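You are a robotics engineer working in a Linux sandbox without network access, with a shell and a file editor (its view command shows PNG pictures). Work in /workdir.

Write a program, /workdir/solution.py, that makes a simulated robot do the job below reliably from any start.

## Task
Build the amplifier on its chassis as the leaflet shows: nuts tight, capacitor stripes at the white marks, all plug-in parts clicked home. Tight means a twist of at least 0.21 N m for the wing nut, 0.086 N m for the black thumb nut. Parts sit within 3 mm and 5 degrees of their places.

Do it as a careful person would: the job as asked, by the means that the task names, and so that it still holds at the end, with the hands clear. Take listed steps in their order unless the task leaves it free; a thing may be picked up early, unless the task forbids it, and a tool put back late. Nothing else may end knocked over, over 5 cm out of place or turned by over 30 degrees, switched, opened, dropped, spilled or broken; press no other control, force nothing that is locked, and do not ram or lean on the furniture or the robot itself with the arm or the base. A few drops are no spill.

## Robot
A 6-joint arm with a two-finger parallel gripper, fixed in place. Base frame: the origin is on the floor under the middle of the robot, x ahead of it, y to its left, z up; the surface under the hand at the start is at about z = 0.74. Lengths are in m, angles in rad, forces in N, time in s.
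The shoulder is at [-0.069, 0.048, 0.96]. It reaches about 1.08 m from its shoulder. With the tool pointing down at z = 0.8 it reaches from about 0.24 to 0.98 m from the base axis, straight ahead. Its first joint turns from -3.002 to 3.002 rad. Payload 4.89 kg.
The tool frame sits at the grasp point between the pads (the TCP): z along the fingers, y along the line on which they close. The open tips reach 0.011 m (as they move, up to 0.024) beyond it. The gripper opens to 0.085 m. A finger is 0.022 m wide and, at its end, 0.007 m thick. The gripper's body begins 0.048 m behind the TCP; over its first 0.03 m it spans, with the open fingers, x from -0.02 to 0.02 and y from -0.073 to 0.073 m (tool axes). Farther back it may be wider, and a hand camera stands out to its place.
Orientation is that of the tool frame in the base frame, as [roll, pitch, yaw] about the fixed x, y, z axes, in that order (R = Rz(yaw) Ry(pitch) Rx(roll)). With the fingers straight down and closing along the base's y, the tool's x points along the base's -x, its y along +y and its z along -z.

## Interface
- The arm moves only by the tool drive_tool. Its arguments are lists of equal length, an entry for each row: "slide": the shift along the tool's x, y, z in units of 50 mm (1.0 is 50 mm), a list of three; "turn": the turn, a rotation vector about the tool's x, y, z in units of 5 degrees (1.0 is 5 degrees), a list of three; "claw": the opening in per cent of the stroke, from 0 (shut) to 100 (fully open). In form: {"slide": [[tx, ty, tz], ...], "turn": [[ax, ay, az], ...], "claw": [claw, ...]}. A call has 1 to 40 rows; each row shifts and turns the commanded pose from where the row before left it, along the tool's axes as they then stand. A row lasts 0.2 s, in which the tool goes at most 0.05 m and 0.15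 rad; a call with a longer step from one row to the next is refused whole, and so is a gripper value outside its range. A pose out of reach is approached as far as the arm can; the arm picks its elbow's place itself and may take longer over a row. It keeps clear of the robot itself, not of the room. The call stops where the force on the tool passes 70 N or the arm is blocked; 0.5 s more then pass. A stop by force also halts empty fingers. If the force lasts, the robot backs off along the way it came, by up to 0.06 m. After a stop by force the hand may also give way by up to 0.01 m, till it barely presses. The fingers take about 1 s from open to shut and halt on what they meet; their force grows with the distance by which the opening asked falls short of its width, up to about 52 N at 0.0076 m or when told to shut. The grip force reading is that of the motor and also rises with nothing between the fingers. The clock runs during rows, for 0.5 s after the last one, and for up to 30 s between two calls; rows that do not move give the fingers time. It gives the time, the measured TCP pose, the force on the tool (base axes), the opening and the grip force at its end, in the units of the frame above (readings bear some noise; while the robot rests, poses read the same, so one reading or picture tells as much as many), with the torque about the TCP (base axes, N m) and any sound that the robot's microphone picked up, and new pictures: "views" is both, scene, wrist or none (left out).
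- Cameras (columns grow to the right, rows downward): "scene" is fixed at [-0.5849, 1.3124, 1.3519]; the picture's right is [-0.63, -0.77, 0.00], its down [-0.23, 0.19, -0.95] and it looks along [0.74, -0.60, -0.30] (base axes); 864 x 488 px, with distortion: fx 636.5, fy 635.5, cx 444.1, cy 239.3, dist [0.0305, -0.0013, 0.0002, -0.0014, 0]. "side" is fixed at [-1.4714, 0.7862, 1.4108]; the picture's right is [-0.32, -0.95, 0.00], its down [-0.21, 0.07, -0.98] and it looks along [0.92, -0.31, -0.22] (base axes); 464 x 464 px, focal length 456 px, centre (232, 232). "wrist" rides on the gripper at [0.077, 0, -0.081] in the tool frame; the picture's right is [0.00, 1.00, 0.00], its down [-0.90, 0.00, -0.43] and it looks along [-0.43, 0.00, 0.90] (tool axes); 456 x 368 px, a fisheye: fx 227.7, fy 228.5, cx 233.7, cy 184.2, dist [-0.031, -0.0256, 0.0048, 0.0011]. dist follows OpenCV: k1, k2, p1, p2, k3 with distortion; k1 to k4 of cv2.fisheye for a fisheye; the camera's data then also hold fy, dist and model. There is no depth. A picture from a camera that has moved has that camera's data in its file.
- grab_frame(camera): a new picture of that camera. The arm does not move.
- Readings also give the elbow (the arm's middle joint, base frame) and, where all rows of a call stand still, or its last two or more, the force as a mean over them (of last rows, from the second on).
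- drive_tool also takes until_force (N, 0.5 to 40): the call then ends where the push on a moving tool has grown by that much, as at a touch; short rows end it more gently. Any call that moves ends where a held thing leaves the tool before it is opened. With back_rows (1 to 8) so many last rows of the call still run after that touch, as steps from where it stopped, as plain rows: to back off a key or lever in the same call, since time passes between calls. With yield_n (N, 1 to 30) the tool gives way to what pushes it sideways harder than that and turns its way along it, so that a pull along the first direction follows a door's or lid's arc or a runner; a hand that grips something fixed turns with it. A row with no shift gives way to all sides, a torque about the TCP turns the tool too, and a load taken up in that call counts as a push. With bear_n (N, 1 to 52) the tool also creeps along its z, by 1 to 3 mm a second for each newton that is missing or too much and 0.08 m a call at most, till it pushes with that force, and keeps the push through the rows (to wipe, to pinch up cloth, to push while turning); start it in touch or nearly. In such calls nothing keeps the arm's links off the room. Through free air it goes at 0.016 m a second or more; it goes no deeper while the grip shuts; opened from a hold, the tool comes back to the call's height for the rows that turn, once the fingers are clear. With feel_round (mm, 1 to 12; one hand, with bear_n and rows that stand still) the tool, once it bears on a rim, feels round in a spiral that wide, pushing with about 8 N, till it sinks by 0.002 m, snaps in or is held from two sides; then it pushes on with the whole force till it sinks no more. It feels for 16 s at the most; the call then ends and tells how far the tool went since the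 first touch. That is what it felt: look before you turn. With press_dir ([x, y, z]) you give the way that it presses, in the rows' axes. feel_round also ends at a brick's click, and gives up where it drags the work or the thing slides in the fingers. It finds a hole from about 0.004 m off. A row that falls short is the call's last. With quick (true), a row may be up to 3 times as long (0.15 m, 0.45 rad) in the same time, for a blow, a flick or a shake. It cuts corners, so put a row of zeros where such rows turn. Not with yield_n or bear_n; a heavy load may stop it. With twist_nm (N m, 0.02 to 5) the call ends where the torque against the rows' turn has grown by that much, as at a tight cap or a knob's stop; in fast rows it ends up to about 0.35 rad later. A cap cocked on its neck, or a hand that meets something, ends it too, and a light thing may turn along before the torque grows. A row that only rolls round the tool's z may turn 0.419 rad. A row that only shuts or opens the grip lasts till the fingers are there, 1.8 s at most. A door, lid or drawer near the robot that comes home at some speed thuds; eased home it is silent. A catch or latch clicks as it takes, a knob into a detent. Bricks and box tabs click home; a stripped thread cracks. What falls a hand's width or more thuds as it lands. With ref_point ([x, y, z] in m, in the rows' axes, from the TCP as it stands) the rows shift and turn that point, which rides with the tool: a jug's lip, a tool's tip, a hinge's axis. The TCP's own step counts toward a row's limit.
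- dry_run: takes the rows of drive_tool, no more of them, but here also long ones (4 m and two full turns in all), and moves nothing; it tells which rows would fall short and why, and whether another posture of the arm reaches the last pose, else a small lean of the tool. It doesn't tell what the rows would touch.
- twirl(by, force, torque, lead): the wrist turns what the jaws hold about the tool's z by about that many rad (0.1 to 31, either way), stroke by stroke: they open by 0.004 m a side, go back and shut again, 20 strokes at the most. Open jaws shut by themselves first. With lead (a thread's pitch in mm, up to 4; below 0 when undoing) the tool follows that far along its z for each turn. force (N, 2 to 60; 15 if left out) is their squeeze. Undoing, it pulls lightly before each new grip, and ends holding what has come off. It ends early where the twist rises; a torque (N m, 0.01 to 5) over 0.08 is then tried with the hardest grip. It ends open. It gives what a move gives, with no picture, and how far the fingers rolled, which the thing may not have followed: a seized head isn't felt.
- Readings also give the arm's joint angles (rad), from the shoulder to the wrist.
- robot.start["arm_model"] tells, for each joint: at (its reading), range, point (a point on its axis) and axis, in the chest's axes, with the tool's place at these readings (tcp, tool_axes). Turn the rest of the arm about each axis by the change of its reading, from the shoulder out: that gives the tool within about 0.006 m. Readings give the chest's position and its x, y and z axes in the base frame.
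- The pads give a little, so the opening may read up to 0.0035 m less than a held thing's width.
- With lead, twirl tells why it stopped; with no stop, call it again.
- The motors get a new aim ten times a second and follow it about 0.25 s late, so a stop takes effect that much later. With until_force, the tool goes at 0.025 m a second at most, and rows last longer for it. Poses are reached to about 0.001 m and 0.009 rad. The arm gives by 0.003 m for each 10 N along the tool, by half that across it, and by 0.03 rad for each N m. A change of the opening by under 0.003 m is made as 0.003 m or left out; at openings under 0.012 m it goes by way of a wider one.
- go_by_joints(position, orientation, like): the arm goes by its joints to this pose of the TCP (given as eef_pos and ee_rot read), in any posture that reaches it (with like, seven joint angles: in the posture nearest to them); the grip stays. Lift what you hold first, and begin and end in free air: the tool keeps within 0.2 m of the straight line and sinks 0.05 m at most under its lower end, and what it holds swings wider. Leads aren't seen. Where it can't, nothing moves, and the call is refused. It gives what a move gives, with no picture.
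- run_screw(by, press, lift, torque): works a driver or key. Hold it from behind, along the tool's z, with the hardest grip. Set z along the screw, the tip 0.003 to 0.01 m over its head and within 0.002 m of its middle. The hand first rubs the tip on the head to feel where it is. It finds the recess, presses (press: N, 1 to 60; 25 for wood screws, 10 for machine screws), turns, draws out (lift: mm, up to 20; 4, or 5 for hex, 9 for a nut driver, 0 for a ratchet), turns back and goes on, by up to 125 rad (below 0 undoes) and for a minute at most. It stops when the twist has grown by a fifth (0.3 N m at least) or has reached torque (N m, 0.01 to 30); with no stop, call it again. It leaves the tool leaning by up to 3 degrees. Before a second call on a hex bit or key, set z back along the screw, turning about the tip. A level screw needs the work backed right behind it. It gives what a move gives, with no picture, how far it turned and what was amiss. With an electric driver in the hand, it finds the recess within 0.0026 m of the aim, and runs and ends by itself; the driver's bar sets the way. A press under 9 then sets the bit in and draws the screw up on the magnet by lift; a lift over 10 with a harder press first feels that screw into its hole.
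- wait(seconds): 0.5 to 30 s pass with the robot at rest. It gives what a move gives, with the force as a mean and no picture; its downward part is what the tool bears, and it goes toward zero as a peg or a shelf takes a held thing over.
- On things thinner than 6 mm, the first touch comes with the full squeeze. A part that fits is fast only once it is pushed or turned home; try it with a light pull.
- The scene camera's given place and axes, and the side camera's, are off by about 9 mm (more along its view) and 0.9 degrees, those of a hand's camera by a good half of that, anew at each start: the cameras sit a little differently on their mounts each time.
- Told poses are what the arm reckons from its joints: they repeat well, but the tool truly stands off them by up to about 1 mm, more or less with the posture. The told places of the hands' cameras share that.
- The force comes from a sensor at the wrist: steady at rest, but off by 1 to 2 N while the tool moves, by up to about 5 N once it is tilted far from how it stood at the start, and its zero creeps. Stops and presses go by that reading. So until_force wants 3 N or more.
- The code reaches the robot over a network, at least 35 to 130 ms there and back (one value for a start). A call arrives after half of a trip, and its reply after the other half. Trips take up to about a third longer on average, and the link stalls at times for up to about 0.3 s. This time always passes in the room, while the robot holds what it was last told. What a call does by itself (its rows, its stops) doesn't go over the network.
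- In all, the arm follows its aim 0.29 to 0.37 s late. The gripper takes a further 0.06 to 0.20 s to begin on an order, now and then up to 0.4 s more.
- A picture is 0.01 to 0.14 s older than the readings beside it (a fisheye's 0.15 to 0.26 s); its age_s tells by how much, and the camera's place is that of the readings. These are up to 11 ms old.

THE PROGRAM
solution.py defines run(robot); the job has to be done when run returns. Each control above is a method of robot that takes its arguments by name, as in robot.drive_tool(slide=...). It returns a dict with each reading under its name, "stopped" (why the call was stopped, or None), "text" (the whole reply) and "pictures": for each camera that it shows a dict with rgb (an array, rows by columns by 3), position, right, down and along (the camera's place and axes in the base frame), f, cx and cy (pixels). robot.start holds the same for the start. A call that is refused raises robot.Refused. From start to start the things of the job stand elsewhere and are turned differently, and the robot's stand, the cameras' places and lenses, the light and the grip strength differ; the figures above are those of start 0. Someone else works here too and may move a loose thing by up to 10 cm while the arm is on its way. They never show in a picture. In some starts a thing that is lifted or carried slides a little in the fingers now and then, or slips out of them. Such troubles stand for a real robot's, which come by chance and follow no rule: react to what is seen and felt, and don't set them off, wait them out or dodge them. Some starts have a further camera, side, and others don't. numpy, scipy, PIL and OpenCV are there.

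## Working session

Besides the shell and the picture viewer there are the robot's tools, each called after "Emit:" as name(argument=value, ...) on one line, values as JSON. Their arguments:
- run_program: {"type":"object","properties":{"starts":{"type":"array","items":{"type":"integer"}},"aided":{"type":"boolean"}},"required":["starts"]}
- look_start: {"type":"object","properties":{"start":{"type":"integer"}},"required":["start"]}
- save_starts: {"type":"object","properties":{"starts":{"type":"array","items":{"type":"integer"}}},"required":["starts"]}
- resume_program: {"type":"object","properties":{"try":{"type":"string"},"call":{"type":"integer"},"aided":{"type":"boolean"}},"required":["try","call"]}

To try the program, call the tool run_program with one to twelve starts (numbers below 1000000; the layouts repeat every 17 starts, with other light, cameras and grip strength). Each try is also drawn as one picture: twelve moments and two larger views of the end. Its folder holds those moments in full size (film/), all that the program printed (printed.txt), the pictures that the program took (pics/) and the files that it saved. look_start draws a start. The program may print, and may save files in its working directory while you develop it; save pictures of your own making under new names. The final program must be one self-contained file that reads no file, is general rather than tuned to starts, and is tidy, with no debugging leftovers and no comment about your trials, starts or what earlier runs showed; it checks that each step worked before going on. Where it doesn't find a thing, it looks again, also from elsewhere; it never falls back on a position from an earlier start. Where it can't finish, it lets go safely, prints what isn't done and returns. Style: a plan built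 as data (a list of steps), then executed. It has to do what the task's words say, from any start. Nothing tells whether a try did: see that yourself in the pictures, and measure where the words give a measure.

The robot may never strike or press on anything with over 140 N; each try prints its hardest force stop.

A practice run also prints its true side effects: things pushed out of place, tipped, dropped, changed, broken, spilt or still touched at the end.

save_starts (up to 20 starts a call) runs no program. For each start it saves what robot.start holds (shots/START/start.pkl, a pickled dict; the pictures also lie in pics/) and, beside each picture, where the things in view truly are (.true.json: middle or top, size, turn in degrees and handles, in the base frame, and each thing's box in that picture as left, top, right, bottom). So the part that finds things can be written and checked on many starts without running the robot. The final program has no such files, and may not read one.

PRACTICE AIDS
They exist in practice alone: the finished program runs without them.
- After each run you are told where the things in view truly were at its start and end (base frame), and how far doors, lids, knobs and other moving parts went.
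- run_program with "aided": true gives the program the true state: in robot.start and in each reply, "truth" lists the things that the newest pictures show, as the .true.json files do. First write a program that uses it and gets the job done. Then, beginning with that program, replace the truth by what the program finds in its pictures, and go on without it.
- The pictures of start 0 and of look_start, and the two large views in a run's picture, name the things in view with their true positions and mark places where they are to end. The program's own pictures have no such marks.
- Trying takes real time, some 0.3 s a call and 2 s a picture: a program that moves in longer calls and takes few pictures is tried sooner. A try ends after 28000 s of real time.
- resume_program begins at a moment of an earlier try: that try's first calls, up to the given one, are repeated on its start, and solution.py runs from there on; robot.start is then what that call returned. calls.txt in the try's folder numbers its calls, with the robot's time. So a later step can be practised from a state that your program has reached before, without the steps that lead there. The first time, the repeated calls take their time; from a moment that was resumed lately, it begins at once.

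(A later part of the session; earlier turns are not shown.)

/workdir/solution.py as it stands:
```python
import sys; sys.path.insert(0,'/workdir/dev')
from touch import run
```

```bash
cd /workdir && for r in 011 012 013 014 015 016 017 018 019 020 021; do d=$(ls -d runs/${r}_* 2>/dev/null | head -1); echo "=== $d $(wc -c < $d/solution.py) $(wc -c < $d/printed.txt)"; done; for r in 018 019 021; do d=$(ls -d runs/${r}_*| head -1); echo "=== $d"; cat $d/solution.py; echo ---; head -c 2500 $d/printed.txt; done
```

```text
=== runs/011_start4 879 70
=== runs/012_start3 780 1793
=== runs/013_start3 511 2409
=== runs/014_start3 1034 2302
=== runs/015_start3 635 2629
=== runs/016_start3 565 860
=== runs/017_start3 990 1309
=== runs/018_start3 796 905
=== runs/019_start3 1409 3321
=== runs/020_start3 545 542
=== runs/021_start3 594 2850
=== runs/018_start3
import sys; sys.path.insert(0,'/workdir/dev')
from exp2 import *
def run(robot):
    h=H(robot,3); a=h.a; h.load('nut2'); bd=h.get(BOARD,False); t=h.held; goal=bd.pose@shift(-.096,.061,.002)
    def z(): return f3(place_of(a.pose@inverse(h.hold))-place_of(goal),1e3)
    a.follow([up(a.aim,.004)],rest=2); print(z(),a.reply['clock'])
    a.follow([],rest=1,bear_n=8,feel_round=3); print(a.reply['text'],z())
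    a.follow([],rest=3); print(a.force,z()); h.snap('f'); h.state('nut2on')
    for k in range(3):
        r=robot.twirl(by=31,force=15,torque=.15,lead=.7); a.note(r); a.aim=a.pose; print(extra(r),a.gap,'z',z(),a.force)
        if r['stopped']: break
    a.claw=100*a.gap/STROKE; h.held=None; a.follow([up(a.aim,.05)],rest=2); t.loose=False; t.pose=goal; h.snap('n'); h.state('nut2done')
---
[0.3, 0.1, 7.4] 806.4
clock: 814.0
eef_pos: [0.6008, -0.0001, 0.795]
ee_rot: [-3.137, 0.016, 3.129]
ft_force: [-0.9, -1.4, 0.4]
mean force: [-0.72, -1.6, 7.47]
torque: [0.03, -0.01, 0.04]
finger_gap: 0.0143
gripper_force: 59.4
joint angles: [-0.25, 0.436, 0.0, 2.046, 2.499, 1.573, -0.237]
elbow: [0.236, -0.0379, 1.3449]
joints allow a turn about the tool's z of: [3.142, -2.793]
the tool went since the first touch: [-0.0025, 0.0015, -0.002]
chest position: [0.0002, -0.0001, 0.96]
chest axes: [[1.0, 0.0001, 0.0], [-0.0001, 1.0, 0.0], [0.0, 0.0, 1.0]]
stopped in row 1: it sank and bears again, or is held from two sides; the commanded pose is now the measured one [-2.1, 1.4, 5.3]
[-0.13 -0.98  0.13] [-2.1, 1.4, 5.3]
state nut2on clock 815.2
[('stopped', 'the grip shut on nothing'), ('fingers rolled', 3.648), ('strokes', 5)] 0.0281 z [4.7, -2.8, 8.1] [ 0.39 -0.13  0.03]
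state nut2done clock 880.4
=== runs/019_start3
import sys; sys.path.insert(0,'/workdir/dev')
from exp2 import *
def run(robot):
    h=H(robot,3); a=h.a; h.load('nut2on'); bd=h.get(BOARD,False); t=h.held
    P=a.pose@inverse(h.hold); base=place_of(P)-[0,0,.005]; yaw=heading(-a.pose[:3,0]); yaw=heading(h.chassis.pose[:3,1])+(math.pi if abs(wrapped(yaw-heading(h.chassis.pose[:3,1])))>1.6 else 0)
    base[:2]=a.pose[:2,3]
    a.grip(.020); turned=0; log=[]
    def T(turned,ang): return pointing_down(base+[0,0,.013+max(0,.005-turned*.0008/math.tau)+tip_depth(.016)],yaw+ang)
    a.go_exactly(T(0,.36)); t0=a.reply['clock']
    for k in range(70):
        a.grip(.0135)
        y0=a.reply['joint angles'][-1]
        ok=a.follow([a.aim@turn(.72*Z)],pace=.12,rest=1,loaded=True,twist_nm=.08); d=a.reply['joint angles'][-1]-y0; turned+=d
        log.append(f"{d:.2f}/{a.reply['torque'][2]:.2f}/{length(a.force[:2]):.0f}"+('' if ok else '!'))
        if not ok:
            if k<3 or turned>30: print(a.stopped)
            L=[]
            for _ in range(5): a.follow([],rest=1,loaded=True); L.append(a.reply['torque'][2])
            log.append(str(L))
            if np.mean(L)>.15: break
        a.grip(.020); a.follow([T(turned,.36)],pace=.12)
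    print(' '.join(log),turned,a.gap,a.reply['clock']-t0)
    a.grip(.020); h.held=None; a.follow([up(a.aim,.05)],rest=2); t.loose=False; t.pose=bd.pose@shift(-.096,.061,.002); h.snap('n'); h.state('nut2done')
---
stopped in row 3: the held thing left the tool; the commanded pose is now the measured one
stopped in row 3: the held thing left the tool; the commanded pose is now the measured one
stopped in row 3: the torque grew by the amount asked; the commanded pose is now the measured one
stopped in row 3: the torque grew by the amount asked; the commanded pose is now the measured one
stopped in row 3: the torque grew by the amount asked; the commanded pose is now the measured one
stopped in row 2: the torque grew by the amount asked; the commanded pose is now the measured one
stopped in row 2: the torque grew by the amount asked; the commanded pose is now the measured one
stopped in row 3: the torque grew by the amount asked; the commanded pose is now the measured one
stopped in row 3: the torque grew by the amount asked; the commanded pose is now the measured one
stopped in row 3: the torque grew by the amount asked; the commanded pose is now the measured one
stopped in row 3: the torque grew by the amount asked; the commanded pose is now the measured one
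stopped in row 3: the torque grew by the amount asked; the commanded pose is now the measured one
stopped in row 3: the torque grew by the amount asked; the commanded pose is now the measured one
stopped in row 3: the torque grew by the amount asked; the commanded pose is now the measured one
stopped in row 3: the torque grew by the amount asked; the commanded pose is now the measured one
stopped in row 3: the torque grew by the amount asked; the commanded pose is now the measured one
stopped in row 3: the torque grew by the amount asked; the commanded pose is now the measured one
0.73/0.03/3 0.72/0.03/0 0.72/0.02/0 0.72/0.04/0 0.72/0.02/1! [0.01, 0.01, 0.02, 0.01, 0.01] 0.72/0.03/0 0.72/0.04/1! [0.04, 0.04, 0.04, 0.04, 0.04] 0.72/0.01/1 0.72/0.04/0 0.72/0.02/1 0.71/0.01/1 0.72/0.02/1 0.73/0.02/1 0.72/0.02/1 0.72/0.02/0 0.72/0.01/1 0.72/0.02/1 0.72/0.01/1! [0.01, 0.01, 0.01, 0.01, 0.0] 0.72/0.04/0 0.72/0.04/2 0.71/0.01/0 0.72/0.02/0! [0.03, 0.04, 0.04, 0.04, 0.04] 0.72/0.04/1 0.72/0.01/1 0.72/0.03/2 0.71/0.01/0 0.71/0.01/0 0.72/0.01/1 0.72/0.02/0 0.72/0.00/1 0.72/0.01/0! [0.02, 0.02, 0.01, 0.02, 0.01] 0.73/0.04/3 0.72/0.03/2! [0.03, 0.02, 0.03, 0.03, 0.04] 0.72/0.00/1 0.72/0.01/1 0.72/0.01/1 0.72/0.01/1 0.72/0.01/1 0.72/0.00/0 0.72/0.02/0! [0.0, 0.0, 0.0, 0.01, 0.01] 0.72/0.00/1 0.72/0.03/1! [0.04, 0.04, 0.03, 0.04, 0.04] 0.72/0.02/1 0.72/0.02/1 0.72/0.01/1 0.72/0.00/1 0.72/0.01/1 0.72/0.00/0 0.72/0.02/1 0.72/0.0=== runs/021_start3
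import sys; sys.path.insert(0,'/workdir/dev')
from exp2 import *
def run(robot):
    h=H(robot,3); a=h.a; h.load('nut2done'); a.aim=a.pose; a.claw=100*a.gap/STROKE; bd=h.get(BOARD,False)
    a.follow([up(a.aim,.05)],rest=2)
    for y in (-19,-41):
        t=h.get(FUSE); seat=shift(-.050,y*MM,.015)@X_UP
        h.fit(t,seat,bd,.003,lim=40); print(a.reply['text'][-200:])
    h.state('fuses')
    t=h.get(RELAY); h.stand(t,t.middle)
    h.fit(t,shift(-.066,.028,.002),bd,.008,lim=45)
    h.state('relay')
    t=h.get(COVER); h.fit(t,shift(-.066,-.030,.002),bd,.014,lim=45)
    h.state('cover')
---
fuse scores [53.1, 52.0, 42.1] hover d [0.1, -0.0, -0.0] lean 0 gap 0.032 F [0.2, -0.2, 0.4] [0.5, -0.4, 0.8] closing moved [-0.0, -0.2, 0.6]
  in hand [1.0, -0.2, 0.0] [-0.1, 0.0, -0.0] 0.19
  base moved [0.1, 0.0, 0.0] 0.57
  probe 2.5:2 2.1:4(-3,-0) 1.5:5(-4,1) 1.3:5(-3,-0) 1.0:8(-5,2) 1.0:11(-5,1) 1.0:14(-6,3) 1.0:17(-7,4) 1.0:20(-8,4) 0.8:22(-8,4) 0.7:23(-8,3) 0.3:24(-9,5) -0.8:25(-7,7) -1.2:26(-7,7) -1.3:30(-8,7) -1.3:32(-8,7) -1.4:33(-8,7) -1.4:35(-9,7) -1.5:38(-10,7) -1.6:41(-10,7) 
379]
elbow: [0.1401, -0.0232, 1.3771]
joints allow a turn about the tool's z of: [3.316, -2.618]
chest position: [-0.0001, 0.0002, 0.96]
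chest axes: [[1.0, 0.0, 0.0], [0.0, 1.0, 0.0], [0.0, 0.0, 1.0]]
fuse scores [46.2, 39.3, 41.4] hover d [0.7, -0.6, -0.0] lean 0 gap 0.032 F [-0.1, 0.1, -0.4] [-0.0, -0.1, 0.1] closing moved [0.0, -0.0, 0.6]
  in hand [1.2, -0.2, 0.1] [0.0, -0.0, 0.0] 0.36
  base moved [0.5, -0.2, 0.0] 0.6
  probe 2.4:2(-2,-1) 2.1:2(-2,-1) 1.4:4(-3,-1) 1.1:5(-4,1) 1.0:8(-4,-1) 1.0:11(-5,2) 1.0:14(-6,2) 1.0:16(-5,0) 1.0:20(-7,3) 0.8:22(-8,3) 0.4:23(-7,1) -0.4:24(-8,3) -1.1:26(-8,4) -1.4:28(-9,4) -1.4:28(-9,4) -1.5:31(-10,4) -1.6:34(-10,4) -1.7:37(-11,4) -1.7:39(-11,4) -1.7:42(-12,4) 
0.367]
elbow: [0.1219, -0.0181, 1.38]
joints allow a turn about the tool's z of: [3.316, -2.618]
chest position: [-0.0, -0.0001, 0.9601]
chest axes: [[1.0, 0.0, 0.0], [0.0, 1.0, 0.0], [0.0, 0.0, 1.0]]
state fuses clock 1399.9
relay scores [81.9, 52.2, 55.2] hover d [-0.1, -0.1, -0.0] lean 30 gap 0.0289 F [1.4, 1.7, -1.0] [1.5, 1.6, -0.8] closing moved [-1.2, 0.0, 2.4]
  in hand [-0.0, 0.2, 0.2] [1.2, 0.1, -0.0] 0.57
  probe 2.4:3 
relay scores [84.2, 79.3, 52.3] hover d [0.1, -0.0, -0.0] lean 0 gap 0.0289 F [0.1, 0.1, 0.2] [0.0, 0.5, 0.4] closing moved [-0.7, 0.1, -0.0]
  in hand [0.9, 0.0, 0.2] [0.5, 0.0, 0.2] 0.79
  base moved [0.3, 0.4, 0.0] 0.5
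  probe 7.0:-0 5.9:-0 5.1:0 5.1:3 5.1:5 5.0:8(-2,0) 5.0:10(-3,0) 5.0:13(-3,1) 5.1:15(-4,1) 5.1:18(-5,1) 5.2:21(-5,1) 5.2:23(-5,1) 5.2:25(-6,1) 5.0:28(-7,2) 4.8:30(-8,2) 4.6:33(-9,2) 4.4:33(-9,2) 4.3:36(-10,2) -0.9:26(-7,2)[[('heard', 'snap')]] -0.9:28(-7,2) -0.9:31(-8,2) -0.9:33(-9,2) -1.0:36(-9,2) -1.0:39(-10,3) -1.0:41(-10,3) -1.0:44(-11,3) -1.0:46(-12,3) 
state relay clock 1502.4
fuse cover scores [89.6, 78.8, 27.8] hover d [0.1, 0.1, -0.0] lean 0 gap 0.0452 F [-0.1, -0.3, -0.2] [-0.2, -0.2, 0.3] closing moved [-0.5, 0.3, -0.1]
  in hand [0.4, 0.0, -0.1] [-0.1, -1.1, 0.6] 0.68
  base moved [0.7, -0.3, 0.0] 0.6
  probe 12.9:-0 1
```

```bash
cd /workdir && for r in 015 016 017 020 022 023 024 025 026; do d=$(ls -d runs/${r}_*| head -1); echo "=== $d"; tail -n +3 $d/solution.py; echo ---; head -c 1000 $d/printed.txt; done
```

```text
=== runs/015_start3
def run(robot):
    h=H(robot,3); a=h.a; h.load('wingon'); a.aim=a.pose; a.claw=100*a.gap/STROKE
    seat=h.chassis.pose@shift(-.118,0,.046)
    yaw=heading(-a.pose[:3,0])
    T=pointing_down(place_of(seat)+[0,0,.010+tip_depth(.0035)],yaw+math.pi/2)
    a.follow([up(a.aim,.02)]); a.follow([up(T,.02)]); a.grip(.016); a.go_exactly(T); a.grip(0); a.follow([],rest=3,loaded=True); print(a.gap,a.reply['torque'],a.force)
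    for k in range(70):
        a.follow([a.aim@turn(.027*Z)],rest=3,loaded=True); print(k,a.reply['ee_rot'][2],a.reply['torque'],a.gap,extra(a.reply))
---
0.0031 [-0.29, 0.06, -0.13] [0.86 0.15 0.63]
0 -2.037 [0.2, -0.08, 0.28] 0.0031 
1 -2.063 [-0.05, 0.05, 0.25] 0.0031 
2 -2.089 [0.15, -0.04, 0.37] 0.0031 
3 -2.115 [-0.13, 0.1, 0.3] 0.0031 
4 -2.142 [0.27, -0.07, 0.41] 0.0031 
5 -2.168 [-0.18, 0.26, 0.35] 0.0031 
6 -2.192 [0.16, 0.07, 0.32] 0.0031 
7 -2.222 [0.25, 0.01, 0.4] 0.0031 
8 -2.246 [-0.04, 0.23, 0.34] 0.0031 
9 -2.278 [-0.22, 0.23, 0.49] 0.0031 
10 -2.302 [0.15, 0.1, 0.4] 0.0031 
11 -2.332 [-0.24, 0.21, 0.46] 0.0031 
12 -2.354 [-0.11, 0.15, 0.43] 0.0031 
13 -2.381 [0.31, -0.01, 0.49] 0.0031 
14 -2.412 [-0.18, 0.25, 0.46] 0.0031 
15 -2.435 [0.18, -0.12, 0.5] 0.0031 
16 -2.464 [-0.12, 0.13, 0.55] 0.0031 
17 -2.485 [-0.18, 0.26, 0.51] 0.0031 
18 -2.515 [-0.15, 0.24, 0.54] 0.0031 
19 -2.539 [0.11, -0.14, 0.58] 0.0031 
20 -2.571 [0.14, -0.08, 0.54] 0.0031 
21 -2.597 [0.06, -0.08, 0.62] 0.0031 
22 -2.625 [-0.13, 0.21, 0.6] 0.0031 
23 -2.65 [0.18, -0.13, 0.63] 0.0031 
24 -2.677 [0.07, 0.03, 0.58] 0.0031 
25 -2.704 [-0.15, 0.3, 0.59]=== runs/016_start3
def run(robot):
    h=H(robot,3); a=h.a; h.load('wingon'); a.aim=a.pose; a.claw=100*a.gap/STROKE
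    t=h.held; h.held=None; t.loose=False; t.pose=h.chassis.pose@shift(-.118,0,.046)
    a.follow([up(a.aim,.06)],rest=2)
    t=h.get(BOARD); t.pose=h.fit(t,B(0,0,0),h.chassis,.012,lim=10,leans=(0,LEAN_LIMIT)); h.state('board')
    for n in range(2):
        t=h.get(THUMB_NUT); h.stand(t,t.middle); t.loose=False
    for t in h.w.things:
        if t.kind is THUMB_NUT: t.loose=True
    h.state('nuts')
---
main board scores [55.3, 42.5, 38.2] hover d [-0.1, -0.1, -0.0] lean 0 gap 0.02 F [1.0, -0.0, 0.1] [0.5, -0.2, 0.7] closing moved [-1.2, 0.1, -0.4]
  in hand [0.2, -0.2, 0.0] [0.2, 0.2, 0.0] 0.53
  base moved [0.8, -0.5, -0.0] 0.52
  probe 10.7:0 10.2:0 8.8:0 8.4:0 7.0:0 6.5:0 5.0:-0 4.2:-0 3.0:-0 2.6:-0 1.0:0 0.8:1 0.5:4 0.4:7 0.5:9 0.5:12(-2,2) 
state board clock 429.3
thumb nut scores [16.2, 14.5, 15.4] hover d [-0.2, -0.1, 0.0] lean 60 gap 0.0156 F [0.3, -1.7, -0.8] [0.2, -1.9, -0.7] closing moved [0.0, -0.5, 0.4]
  in hand [0.5, 0.0, 0.3] [0.0, 0.2, 0.0] 0.05
  probe 1.8:0 1.2:0 0.1:0 0.1:3 
thumb nut scores [29.9, 12.3, 23.5] hover d [-0.1, -0.0, -0.0] lean 60 gap 0.0156 F [2.6, 3.1, -1.1] [2.6, 3.1, -1.1] closing moved [0.0, -0.4, 0.4]
  in hand [0.9, 0.1, 0.1] [-0.0, -0.4, -0.0] 0.01
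  probe 2.3:0 1.3:0 0.0:0 -0.0:3 
state nuts clock 513.4
=== runs/017_start3
def run(robot):
    h=H(robot,3); a=h.a; h.load('nuts'); bd=h.get(BOARD,False)
    for x,y in ((96,-61),(-96,61)):
        t=h.get(THUMB_NUT)
        goal=h.fit(t,shift(x*MM,y*MM,.002),bd,.009,lim=8,release=False,pre=.004)
        print('tip z in nut',carry(h.hold,[0,0,tip_depth(.016)])*1e3,'q6',a.reply['joint angles'][-1])
        if x<0: h.state('nut2'); break
        for k in range(3):
            r=robot.twirl(by=31,force=15,torque=.13,lead=.7); a.note(r); a.aim=a.pose; print(extra(r),a.gap,'z',((a.pose@inverse(h.hold))[2,3]-goal[2,3])*1e3)
            if r['stopped']: break
        a.claw=100*a.gap/STROKE; a.grip(0); a.follow([],rest=3,loaded=True); print(a.gap,a.reply['torque'],a.force); L=[]
        for k in range(25):
            a.follow([a.aim@turn(.027*Z)],rest=3,loaded=True); L.append((a.reply['torque'][2],extra(a.reply)))
        print(L)
        h.release(); t.loose=False; t.pose=goal; h.snap('n')
---
thumb nut scores [6.4, -7.3, 7.1] hover d [-0.6, -0.2, -0.0] lean 0 gap 0.0156 F [0.2, -0.6, 0.1] [0.3, -0.5, 0.3] closing moved [-0.9, 0.1, -0.0]
  in hand [-0.5, 0.2, 0.1] [-0.1, 0.6, 0.0] 0.34
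  base moved [1.0, -0.2, 0.0] 0.55
  probe 7.8:-0 6.8:-0 5.1:-1 5.1:-0 5.0:3 5.0:6 5.0:8 
tip z in nut [ 0.5096 -0.2068  3.7802] q6 0.059
[('fingers rolled', 18.326), ('strokes', 7)] 0.0221 z 4.180087052038983
[('fingers rolled', 15.708), ('strokes', 6)] 0.0224 z 3.677658429327879
[('stopped', 'the twist at the wrist rose to the torque asked for'), ('fingers rolled', 3.526), ('strokes', 4)] 0.0224 z 3.579888722818114
0.0143 [0.0, -0.05, -0.09] [ 0.59 -0.47  0.18]
[(0.02, ''), (0.12, ''), (0.1, ''), (0.11, ''), (0.08, ''), (0.15, ''), (0.15, ''), (0.18, ''), (0.16, ''), (0.1, ''), (0.22, ''), (0.2, ''), (0.16, ''), (0.3, ''), (0.14, ''), (0.23, ''), (0.21, ''), (0.21, ''), (0.23, ''), (0.26, ''), (0.22, ''), (0.27, ''), (0.26, ''), (0.3, ''), (0.36, '')]
thumb nut scores [11.8, 1.1, 17.7] hover=== runs/020_start3
def run(robot):
    h=H(robot,3); a=h.a; h.load('nut2done'); a.aim=a.pose; a.claw=100*a.gap/STROKE
    T=a.pose; print(a.gap)
    for g in (.0135,.0135,.012,.010,.0):
        a.grip(.021); a.go_exactly(T); a.grip(g); L=[(a.gap,a.reply['gripper_force'],a.reply['torque'][2])]
        for k in range(12):
            a.follow([a.aim@turn(.054*Z)],rest=1,loaded=True); L.append(a.reply['torque'][2]); 
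            if extra(a.reply): L.append(extra(a.reply))
        print(g,L,a.gap)
---
0.0203
0.0135 [(0.0151, 17.1, 0.05), 0.11, 0.11, 0.1, 0.13, 0.14, 0.1, 0.09, 0.07, 0.11, 0.09, 0.03, 0.03] 0.0151
0.0135 [(0.0148, 5.0, 0.01), 0.01, 0.06, 0.1, 0.13, 0.12, 0.09, 0.11, 0.1, 0.07, 0.08, 0.08, 0.02] 0.0151
0.012 [(0.0148, 22.1, -0.04), 0.02, 0.1, 0.15, 0.18, 0.15, 0.16, 0.16, 0.17, 0.13, 0.13, 0.14, 0.13] 0.0156
0.01 [(0.0156, 34.7, 0.05), 0.05, 0.03, -0.01, 0.03, 0.09, 0.18, 0.23, 0.25, 0.27, 0.28, 0.22, 0.25] 0.0151
0.0 [(0.0156, 60.3, 0.06), 0.33, 0.17, 0.29, 0.16, 0.17, 0.07, 0.07, 0.02, 0.01, 0.12, 0.13, 0.38] 0.0143
=== runs/022_start3
def run(robot):
    h=H(robot,3); a=h.a; h.load('fuses'); bd=h.get(BOARD,False); yaw=heading(bd.pose[:3,1])
    for y in (-19,-41): poke(h,carry(bd.pose,[-.066,y*MM,.015]),yaw)
    h.snap('p')
    poke(h,carry(bd.pose,[-.066,0,.002]),yaw+math.pi/2,lim=5)
    poke(h,carry(h.chassis.pose,[0,.0805,.0395]),yaw,lim=5)
    poke(h,carry(h.chassis.pose,[.047+.096,-.061,.042]),yaw,lim=5)
---
  probe 3.1:0 2.3:1 2.2:3 2.0:6 1.9:8 1.7:11(-2,1) 1.6:14(-3,1) 1.6:16(-3,1) 1.5:19(-4,2) 1.5:19(-4,2) 1.5:22(-4,2) 1.4:25(-5,2) 1.4:27(-6,2) 1.4:30(-6,3) 1.3:33(-7,3) 1.3:35(-8,3) 1.3:38(-8,3) 1.3:41(-9,4) 1.2:43(-9,4) 1.2:46(-10,4) 
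  probe 3.3:-0 2.4:-0 2.1:2 1.9:5 1.8:8 1.7:11(-2,1) 1.7:14(-2,2) 1.6:16(-3,2) 1.6:17(-3,2) 1.5:19(-4,2) 1.5:22(-4,2) 1.5:25(-5,3) 1.4:28(-5,3) 1.4:30(-6,3) 1.4:33(-7,3) 1.3:36(-7,4) 1.3:39(-8,4) 1.3:41(-8,4) 1.3:44(-9,4) 1.3:47(-9,5) 
  probe 2.7:0 1.7:0 0.8:-0 0.1:1 0.1:3 0.1:5 
  probe 3.0:0 1.6:0 0.8:0 0.3:2 0.3:3 0.3:6 
  probe 3.0:0 2.1:1 1.1:0 0.5:1 0.5:3 0.5:6 
=== runs/023_start3
def run(robot):
    h=H(robot,3); a=h.a; h.load('fuses'); bd=h.get(BOARD,False); yaw=heading(bd.pose[:3,1])
    T=min((pointing_down(carry(bd.pose,[-.066,-.041,.0128+tip_depth(.032)]),yaw+k*math.pi) for k in (0,1)),key=lambda T:abs((a.kinematics.joints(T,-1))[5]))
    a.grip(.040); h.travel(up(T,.03)); a.go_exactly(up(T,.003)); a.go_exactly(T); a.follow([],rest=2); f0=a.force; a.grip(0); print(a.gap,f0,a.force); L=[]
    def z(): return round((a.pose[2,3]-T[2,3])*1e3,1)
    for k in range(16):
        a.follow([up(a.aim,.001)],rest=3,loaded=True); L.append((z(),round(a.force[2]-f0[2]),extra(a.reply)))
    print(L); h.snap('pulled'); L=[]
    for k in range(28):
        a.follow([up(a.aim,-.001)],rest=3,loaded=True); L.append((z(),round(a.force[2]-f0[2]),extra(a.reply)))
    print(L)
---
0.032 [0.81 0.26 0.25] [ 0.87 -0.44  0.17]
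[(np.float64(1.2), -1, ''), (np.float64(2.8), -1, ''), (np.float64(2.7), -1, ''), (np.float64(3.7), -2, ''), (np.float64(4.6), -1, ''), (np.float64(5.8), -1, ''), (np.float64(6.9), -1, ''), (np.float64(7.7), -2, ''), (np.float64(8.8), -1, ''), (np.float64(10.5), -1, ''), (np.float64(11.6), -1, ''), (np.float64(12.4), -1, ''), (np.float64(13.4), -1, ''), (np.float64(14.4), -1, ''), (np.float64(15.5), 0, ''), (np.float64(16.5), 0, '')]
[(np.float64(15.4), 0, ''), (np.float64(14.6), 0, ''), (np.float64(13.5), 0, ''), (np.float64(12.2), 0, ''), (np.float64(11.4), 0, ''), (np.float64(10.5), -1, ''), (np.float64(9.4), -1, ''), (np.float64(8.3), -1, ''), (np.float64(7.4), 0, ''), (np.float64(6.5), 0, ''), (np.float64(5.4), -1, ''), (np.float64(4.5), 0, ''), (np.float64(3.7), 0, ''), (np.float64(3.1), 1, ''), (np.float64(2.3), 3, ''), (np.float64(1.9), 4, ''), (np.float64(1.7), 5, ''), (np.float64(0.3), 5, ''), (np.float64(0.2), 8, ''), (np.float64(0.=== runs/024_start3
def run(robot):
    h=H(robot,3); a=h.a; h.load('fuses'); bd=h.get(BOARD,False); yaw=heading(bd.pose[:3,1]); pt=carry(bd.pose,[-.066,-.03,.010]); a.grip(.085)
    n=0
    for dy,lean in ((0,-.6),(math.pi,-.5),(math.pi/2,-.6),(-math.pi/2,-.6),(0,.2),(math.pi/2,.2),(math.pi,.2)):
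        for d in (.10,.11,.12,.13,.15,.18):
            T=pointing_down([0,0,0],yaw+dy,lean); T=shift(*(pt-carry(T@CAMERA_IN_TOOL,d*np.array([0,-.15,1]))))@T
            q=a.kinematics.joints(T,.1)
            if q is not None and h.p.body_room([q],[finger_balls(.085)])[0]>.002: h.travel(T); h.snap('c'); print(dy,lean,d); break
---
0 -0.6 0.15
1.5707963267948966 -0.6 0.15
-1.5707963267948966 -0.6 0.18
0 0.2 0.12
1.5707963267948966 0.2 0.1
3.141592653589793 0.2 0.1
=== runs/025_start3
def run(robot):
    h=H(robot,3); a=h.a; h.load('fuses'); bd=h.get(BOARD,False); yaw=heading(bd.pose[:3,1])
    poke(h,carry(bd.pose,[-.066,-.019,.015]),yaw,lim=64)
    T=pointing_down(carry(bd.pose,[-.066,-.041,.018+tip_depth(0)]),yaw+math.pi)
    if abs(a.kinematics.joints(T,-1)[5])>2: T=T@turn(math.pi*Z)
    h.travel(up(T,.02)); a.go_exactly(T)
    a.follow([],rest=25,bear_n=50); print(a.reply['text'][:900]); print(carry(inverse(bd.pose)@a.pose,[0,0,tip_depth(0)]))
    a.follow([up(a.pose,.04)],rest=2)
---
  probe 3.0:0 2.1:1 2.0:3 1.9:5 1.7:8 1.7:11(-2,1) 1.7:14(-3,1) 1.6:16(-3,1) 1.6:19(-4,2) 1.6:19(-4,2) 1.5:22(-5,2) 1.5:24(-5,2) 1.4:27(-6,3) 1.4:30(-6,3) 1.4:33(-7,3) 1.3:35(-8,3) 1.3:38(-8,3) 1.3:41(-9,4) 1.3:43(-9,4) 1.3:46(-10,4) 1.2:49(-10,4) 1.2:51(-11,5) 1.2:54(-12,5) 1.2:57(-12,5) 
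clock: 1453.1
eef_pos: [0.4993, -0.0316, 0.8001]
ee_rot: [-3.14, 0.009, 3.134]
ft_force: [-9.7, 4.4, 49.6]
mean force: [-9.0, 4.28, 45.83]
torque: [-0.02, 0.31, 0.04]
finger_gap: 0.0
gripper_force: 49.4
joint angles: [-0.38, 0.255, 0.0, 2.318, 2.58, 1.571, -0.375]
elbow: [0.162, -0.033, 1.3711]
joints allow a turn about the tool's z of: [3.316, -2.618]
chest position: [-0.0008, -0.0, 0.96]
chest axes: [[1.0, 0.0, 0.0011], [0.0, 1.0, -0.0002], [-0.0011, 0.0002, 1.0]]
[-0.0658 -0.0411  0.0162]
=== runs/026_start3
def run(robot):
    h=H(robot,3); a=h.a; h.load('fuses'); bd=h.get(BOARD,False); yaw=heading(bd.pose[:3,1])
    def tr(): print([(t['centre'],t['yaw'],t['tilt'],t['foot_top_z']) for t in robot.grab_frame(camera='wrist')['truth'] if 'ceramic' in t['name']])
    def at(y,z,yw,lean=0):
        c=carry(bd.pose,[-.066,y,z]); return pointing_down(c,yw,lean)@shift(0,0,.001-tip_depth(.032))
    def redo(y,y0,y1,lean):
        T=at(y,.0142,y0,lean); a.grip(.040); h.travel(up(T,.03)); tr(); a.go_exactly(up(T,.004)); a.go_exactly(T); a.grip(0); a.follow([up(T,.03)]); print(a.gap)
        T=at(y,.0145,y1); h.travel(up(T,.03)); a.go_exactly(up(T,.004)); a.go_exactly(T); a.grip(.039); a.follow([up(T,.03)],rest=2); tr()
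        poke(h,carry(bd.pose,[-.066,y,.015]),yaw,lim=45); tr()
    y0=yaw if abs(a.kinematics.joints(at(-.019,.014,yaw),-1)[5])<1.6 else yaw+math.pi
    redo(-.019,y0+math.pi/2*0,y0,14*DEG)
    redo(-.041,y0,y0,-14*DEG)
---
[([0.521, -0.032, 0.774], 90.0, 14, [0.769, 0.78]), ([0.499, -0.032, 0.774], 90.0, 15, [0.769, 0.779])]
0.032
[([0.521, -0.031, 0.776], 90.0, 6, [0.771, 0.781]), ([0.499, -0.032, 0.774], 90.0, 15, [0.769, 0.779])]
  probe 3.7:2 3.1:4 2.9:5 2.6:7 2.3:8 0.5:6[[('heard', 'snap')]] -0.0:8(-0,-2) 0.1:10 0.1:13 0.1:15 -0.0:18 -0.0:21(-2,2) -0.0:23 -0.1:26(-3,3) -0.1:28(-3,1) -0.1:31(-3,1) -0.1:34(-4,1) -0.2:36(-4,1) -0.2:39(-5,2) -0.2:42(-5,2) -0.2:44(-6,2) -0.3:47(-7,2) 
[([0.521, -0.031, 0.772], 90.0, 15, [0.769, 0.776]), ([0.499, -0.032, 0.774], 90.0, 15, [0.769, 0.78])]
[([0.521, -0.031, 0.772], 90.0, 15, [0.769, 0.776]), ([0.499, -0.032, 0.774], 90.0, 15, [0.769, 0.78])]
0.032
[([0.521, -0.031, 0.772], 90.0, 15, [0.769, 0.776]), ([0.499, -0.031, 0.776], 90.0, 28, [0.77, 0.782])]
  probe 3.6:2 3.0:4 2.8:5 2.0:7 2.0:7 0.4:6[[('heard', 'snap')]] 0.2:7(3,-1) 0.1:11 0.1:13(-1,-2) 0.1:16 -0.0:19(-3,1) -0.0:21 -0.0:24(-3,-1) -0.1:27 -0.1:30(-4,-1) -0.1:32(-2,1) -0.1:35(-3,1) -0.4:37(-3,1) -0.4
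```

```bash
cd /workdir && python - <<'E'
import sys; sys.path.insert(0,'dev')
from lib import *
import glob
fs=sorted(glob.glob('runs/032_start3/film/*'))
print(fs[-3:])
print(sorted(glob.glob('runs/03[0-2]_start3/pics/*'))[-5:])
E
```

```text
['runs/032_start3/film/09_1961s.png', 'runs/032_start3/film/10_1961s.png', 'runs/032_start3/film/11_1961s.png']
['runs/032_start3/pics/1210_wrist.png', 'runs/032_start3/pics/1238_wrist.json', 'runs/032_start3/pics/1238_wrist.png', 'runs/032_start3/pics/1243_wrist.json', 'runs/032_start3/pics/1243_wrist.png']
```

```bash
cd /workdir && cat runs/036_*/printed.txt | cut -c1-330; for r in 012 013 027 029 031 032; do d=$(ls -d runs/${r}_*| head -1); echo "=== $d"; grep -v '^state' $d/printed.txt | cut -c1-260 | head -12; done
```

```text
chassis z -0.21 tilt [-1.7 -1.2] | 8: -0.54 | 8: -0.74 | 8: -0.54 | 0: -0.84 | 0: -0.54 | exact rms [0.35 0.33 0.35 1.08 0.93 4.58] mean [ 0.   0.1 -0.   0.2 -0.3 -0.4] corrected [0.45 0.55 0.37 1.09 0.93 4.79]
chassis z -0.06 tilt [-1.7 -1. ] | 8: -0.64 | 8: -0.74 | 8: -0.94 | 0: -0.94 | 0: -0.84 | exact rms [0.27 0.35 0.14 1.55 2.93 0.62] mean [ 0.   0.2  0.   1.2 -1.7 -0.6] corrected [0.37 0.51 0.14 1.59 3.37 0.62]
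chassis z -0.01 tilt [1.8 1. ] | 8: -0.64 | 8: -0.84 | 8: -0.84 | 0: -0.84 | 0: -0.84 | exact rms [0.3  0.3  0.27 1.55 1.16 0.71] mean [-0.1 -0.1  0.   1.4  0.7  0.7] corrected [0.41 0.3  0.28 1.59 0.89 0.71]
chassis z -0.63 tilt [-2.2  0.3] | 8: -0.44 | 8: -0.64 | 8: -0.54 | 0: -0.64 | 0: -0.54 | exact rms [0.23 0.24 0.19 0.71 2.08 1.65] mean [ 0.1  0.1  0.  -0.7  1.7  1.6] corrected [0.17 0.32 0.28 1.09 2.49 1.65]
chassis z -0.21 tilt [-0.7 -0.4] | 8: -0.74 | 8: -0.64 | 8: -0.74 | 0: -0.74 | 0: -0.74 | exact rms [0.33 0.24 0.32 2.91 2.34 0.95] mean [-0.1  0.  -0.  -0.3  1.9 -0.6] corrected [0.51 0.33 0.41 3.26 2.56 0.67]
chassis z -0.22 tilt [-2.8 -0.5] | 8: -0.74 | 8: -0.64 | 8: -0.64 | 0: -0.74 | 0: -0.84 | exact rms [0.3  0.28 0.17 2.93 1.95 1.99] mean [-0.2  0.2  0.   0.1  1.5  2. ] corrected [0.35 0.27 0.13 3.4  1.88 2.04]
chassis z 0.60 tilt [ 2. -0.] | 8: 0.36 | 8: 0.56 | 8: 0.46 | 0: 0.56 | 0: 0.26 | exact rms [0.32 0.28 0.28 2.11 2.87 3.08] mean [-0.1  0.1 -0.1 -1.4  1.6  1.5] corrected [0.31 0.41 0.44 3.11 3.25 2.96]
chassis z 0.07 tilt [-1.6  3.5] | 8: -0.84 | 8: -0.94 | 8: -0.84 | 0: -0.94 | 0: -0.84 | exact rms [0.26 0.3  0.15 1.98 2.34 0.9 ] mean [-0.1  0.1  0.1  0.1 -0.4  0.8] corrected [0.38 0.44 0.2  1.8  2.61 0.94]
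=== runs/012_start3
['stopped', 'text', 'clock', 'eef_pos', 'ee_rot', 'ft_force', 'torque', 'finger_gap', 'gripper_force', 'joint angles', 'elbow', "joints allow a turn about the tool's z of", 'chest position', 'chest axes', 'pictures']
rubber pad scores [65.2, 59.0, 58.9] hover d [0.0, -0.1, -0.0] lean 0 gap 0.0541 F [0.2, -0.1, 0.8] [0.3, -0.1, 1.2] closing moved [0.2, -0.4, 0.0]
  in hand [0.2, 0.6, 0.2] [0.1, -0.2, -0.0] 0.82
  base moved [-1.0, 0.3, 0.0] 0.57
exact took 1.1999999999999993 [0.2, 0.4, 0.1, 0.0, -5.5, -0.0]
down
  probe 1.8:-0 0.6:-0 0.2:2 0.2:3 0.1:5 
ring transformer scores [31.0, 18.6, 3.9] hover d [0.1, -0.1, -0.0] lean 0 gap 0.0559 F [0.1, -0.2, 0.2] [-0.1, -0.7, 0.8] closing moved [-1.0, -0.9, 0.0]
  in hand [0.7, 1.0, 0.5] [-0.1, 2.0, -0.0] 0.52
  base moved [0.1, -0.0, 0.0] 0.58
exact took 1.2000000000000028 [-0.4, -0.0, -0.1, 0.8, -0.5, -2.2]
clock: 69.6
=== runs/013_start3
wing nut scores [17.9, 8.7, 9.4] hover d [-0.0, -0.1, 0.0] lean 0 gap 0.032 F [0.1, -0.7, -0.6] [0.0, -0.7, -0.4] closing moved [-0.3, 0.4, -0.0]
  in hand [0.5, 0.4, 0.0] [0.7, 0.0, 0.1] 0.44
  base moved [-0.3, -0.2, 0.0] 0.52
  probe 10.0:0 8.9:0 7.8:0 6.9:-0 6.0:-0 4.9:1(-2,-1) 4.9:3 4.9:6(-4,-2) 4.9:8(-4,-2) 
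clock: 261.5
eef_pos: [0.5386, 0.0682, 0.8163]
ee_rot: [3.134, -0.01, 0.354]
ft_force: [0.6, 0.0, -0.3]
mean force: [0.46, -0.02, -0.22]
torque: [0.0, 0.08, 0.02]
finger_gap: 0.0476
gripper_force: 0.1
=== runs/027_start3
[('capacitor', [425.3, -390.9, 752.6], [1.0, 0.0, 0.0]), ('capacitor', [716.8, -241.0, 752.6], [1.0, 0.0, -0.0]), ('amplifier card', [400.4, -124.8, 747.2], [1.0, 0.0, -0.0]), ('amplifier card', [384.2, -206.2, 747.2], [1.0, -0.0, 0.0]), ('control board', [565
capacitor scores [-18.1, -17.2, 25.9] hover d [-0.0, 1.4, 0.0] lean 30 gap 0.0247 F [0.3, 0.6, 1.1] [0.3, 0.5, 1.3] closing moved [-0.1, 0.0, 0.6]
  in hand [-0.4, 0.2, 0.0] [-0.1, 1.2, -0.0] -0.05
  probe 1.7:-0 0.7:0 -0.6:0 -1.0:2 -0.9:4 
capacitor scores [-3.6, -1.7, 29.4] hover d [0.0, -0.8, -0.0] lean 0 gap 0.0239 F [0.1, 0.1, 0.5] [0.1, 0.2, 0.8] closing moved [0.0, 0.3, 0.0]
  in hand [0.2, 0.0, -0.0] [-0.3, 0.8, 0.0] 0.33
  base moved [-0.2, 0.3, 0.0] 0.32
  probe 9.6:-0 8.8:0 7.5:0 6.4:0 6.4:0 5.4:0 4.3:0 3.2:0 2.1:0 1.1:0 1.0:3 1.0:6 1.0:8 1.0:11 1.0:13(-2,1) 1.0:16(-2,2) 0.9:18(-3,2) 0.9:21(-4,2) 0.8:23(-5,2) 0.8:26(-6,3) 0.7:28(-6,3) 0.6:31(-7,4) 0.5:31(-7,4) 0.5:33(-7,4) 0.4:36(-8,4) 0.4:38(-6,6) 0.3:40(-6,
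capacitor scores [1.8, -11.4, 16.8] hover d [-0.2, -0.3, 0.0] lean 30 gap 0.0247 F [-0.6, -1.0, 1.6] [-0.5, -1.0, 2.0] closing moved [-0.1, -0.8, -0.1]
  in hand [-0.3, 0.0, -0.0] [0.3, 1.3, 0.1] 0.02
  probe 1.9:-0 1.1:0 -0.2:0 -1.0:0 -1.1:3 
capacitor scores [-12.5, -12.3, 15.4] hover d [0.3, -0.1, -0.0] lean 0 gap 0.0247 F [0.5, 0.3, -0.4] [0.6, 0.4, -0.0] closing moved [0.2, 0.1, -0.0]
=== runs/029_start3
amplifier card scores [65.2, 34.9, 44.3] hover d [-0.2, 0.1, 0.0] lean 30 gap 0.038 F [1.4, 1.2, -0.9] [1.5, 1.2, -0.1] closing moved [0.0, -0.1, 0.2]
  in hand [0.0, 0.2, -0.8] [-0.3, -1.7, -0.1] 0.21
  base moved [-0.4, 0.8, 0.0] 0.12
  probe 10.0:-0 9.0:0 8.0:0 7.1:1 5.9:0 5.0:0 3.8:0 2.9:0 1.7:0 0.8:1 0.9:4 0.8:7 0.8:10 0.8:13 0.8:17 1.0:21 0.9:24 1.0:28 1.0:31 0.9:34 1.0:38 1.1:42(-2,1) 1.1:45(-2,1) 
  in hand [-1.9, -0.0, -0.5] [0.2, 0.8, 0.1] -0.1
amplifier card scores [34.4, 6.4, -29.6] hover d [-0.9, 0.4, 0.0] lean 30 gap 0.038 F [1.0, 1.2, 0.6] [1.0, 1.1, 3.0] closing moved [0.0, -0.5, -0.1]
  in hand [0.1, 0.4, -0.1] [-0.4, -1.0, -0.3] -0.1
  base moved [0.0, -0.1, 0.0] 0.25
  probe 10.2:0 8.9:0 7.9:0 6.6:-0 5.8:-0 4.8:-0 3.7:-0 2.6:-0 1.7:-1 0.6:-0 0.3:2 0.3:3 0.3:6 0.3:10 0.1:13(-1,2) 0.1:16(-1,2) 0.1:19(-1,3) 0.2:23(-4,2) 0.1:26(-4,3) 0.1:29(-3,1) 0.3:33(-3,1) 0.3:37(-4,2) 0.3:40(-4,2) 0.3:44(-4,3) 
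  in hand [-0.2, 0.2, -0.2] [0.0, -1.0, 0.0] 0.32
control board scores [47.1, 45.7, 46.1] hover d [0.0, -0.0, -0.0] lean 0 gap 0.0127 F [0.4, 0.5, -0.0] [0.4, 0.6, 0.0] closing moved [0.1, 0.6, -0.1]
  in hand [-0.1, -0.2, 0.5] [0.0, -0.1, 0.1] 0.51
=== runs/031_start3
1 160 0.8 [72.8, -157.9, 20.1]
2 205 0.8 [71.9, -110.8, -90.5]
3 250 0.8 [72.5, 2.1, -135.3]
4 295 0.5 [116.1, 92.8, -69.5]
5 385 0.8 [72.0, 110.0, 134.7]
6 430 0.8 [72.3, -1.9, 179.9]
7 -116 0.8 [71.9, -156.7, 20.1]
8 -71 0.8 [72.4, -109.5, -90.3]
9 64 0.8 [72.5, 157.7, 24.9]
10 109 0.8 [72.1, 110.1, 135.5]
11 199 0.7 [87.6, -107.2, 127.0]
=== runs/032_start3
amplifier card scores [60.6, 57.2, 66.5] hover d [0.0, 0.0, 0.0] lean 30 gap 0.038 F [1.0, 1.3, -1.7] [1.1, 1.3, -1.2] closing moved [-0.0, -0.2, -0.0]
  in hand [0.1, -0.3, 0.1] [0.2, -0.8, 0.0] 0.52
  base moved [-0.4, 0.7, 0.0] 0.16
  probe 10.2:0 9.3:0 8.6:2 8.2:3 7.4:5 7.0:7 6.9:9 6.6:13 6.2:16(-1,2) 5.5:15(-2,2) 5.3:17(-2,2) 4.8:20(-2,2) 4.3:23(-2,2) 4.2:24(-2,2) 1.1:17(-2,2)[[('heard', 'snap')]] 1.1:21(-2,2) 1.0:24(-3,2) 1.0:27(-2,3) 1.1:30(-3,3) 0.9:33(-3,2) 0.7:36(-4,-0) 0.1:39(-5,-
  in hand [-1.3, -0.2, 0.3] [-0.1, 0.9, -0.0] 0.25
amplifier card scores [47.6, 40.0, 14.7] hover d [-0.2, 0.1, -0.0] lean 30 gap 0.038 F [1.2, 1.5, 0.2] [1.2, 1.4, 0.5] closing moved [-0.1, -1.0, 0.1]
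  in hand [-0.1, 0.1, -0.1] [-0.1, 0.4, -0.0] 0.47
  base moved [0.2, -0.1, 0.0] 0.3
  probe 9.7:0 8.6:1 8.4:2 8.1:3 7.3:5 7.1:6 6.9:9 6.5:12 5.6:12 5.0:15 4.7:17(-0,2) 1.5:12[[('heard', 'snap')]] 1.5:15 1.5:18 1.4:18 1.4:21 1.4:24(0,2) 1.2:27(0,2) 1.1:30(-0,2) 1.2:34(-3,1) 0.6:36(-2,-0) -0.3:36(-2,-2) -0.2:38(-2,-4) -0.8:40(-2,-5) -0.9:42(-2,
  in hand [0.6, 0.1, -0.1] [0.1, 1.9, 0.2] 0.4
```

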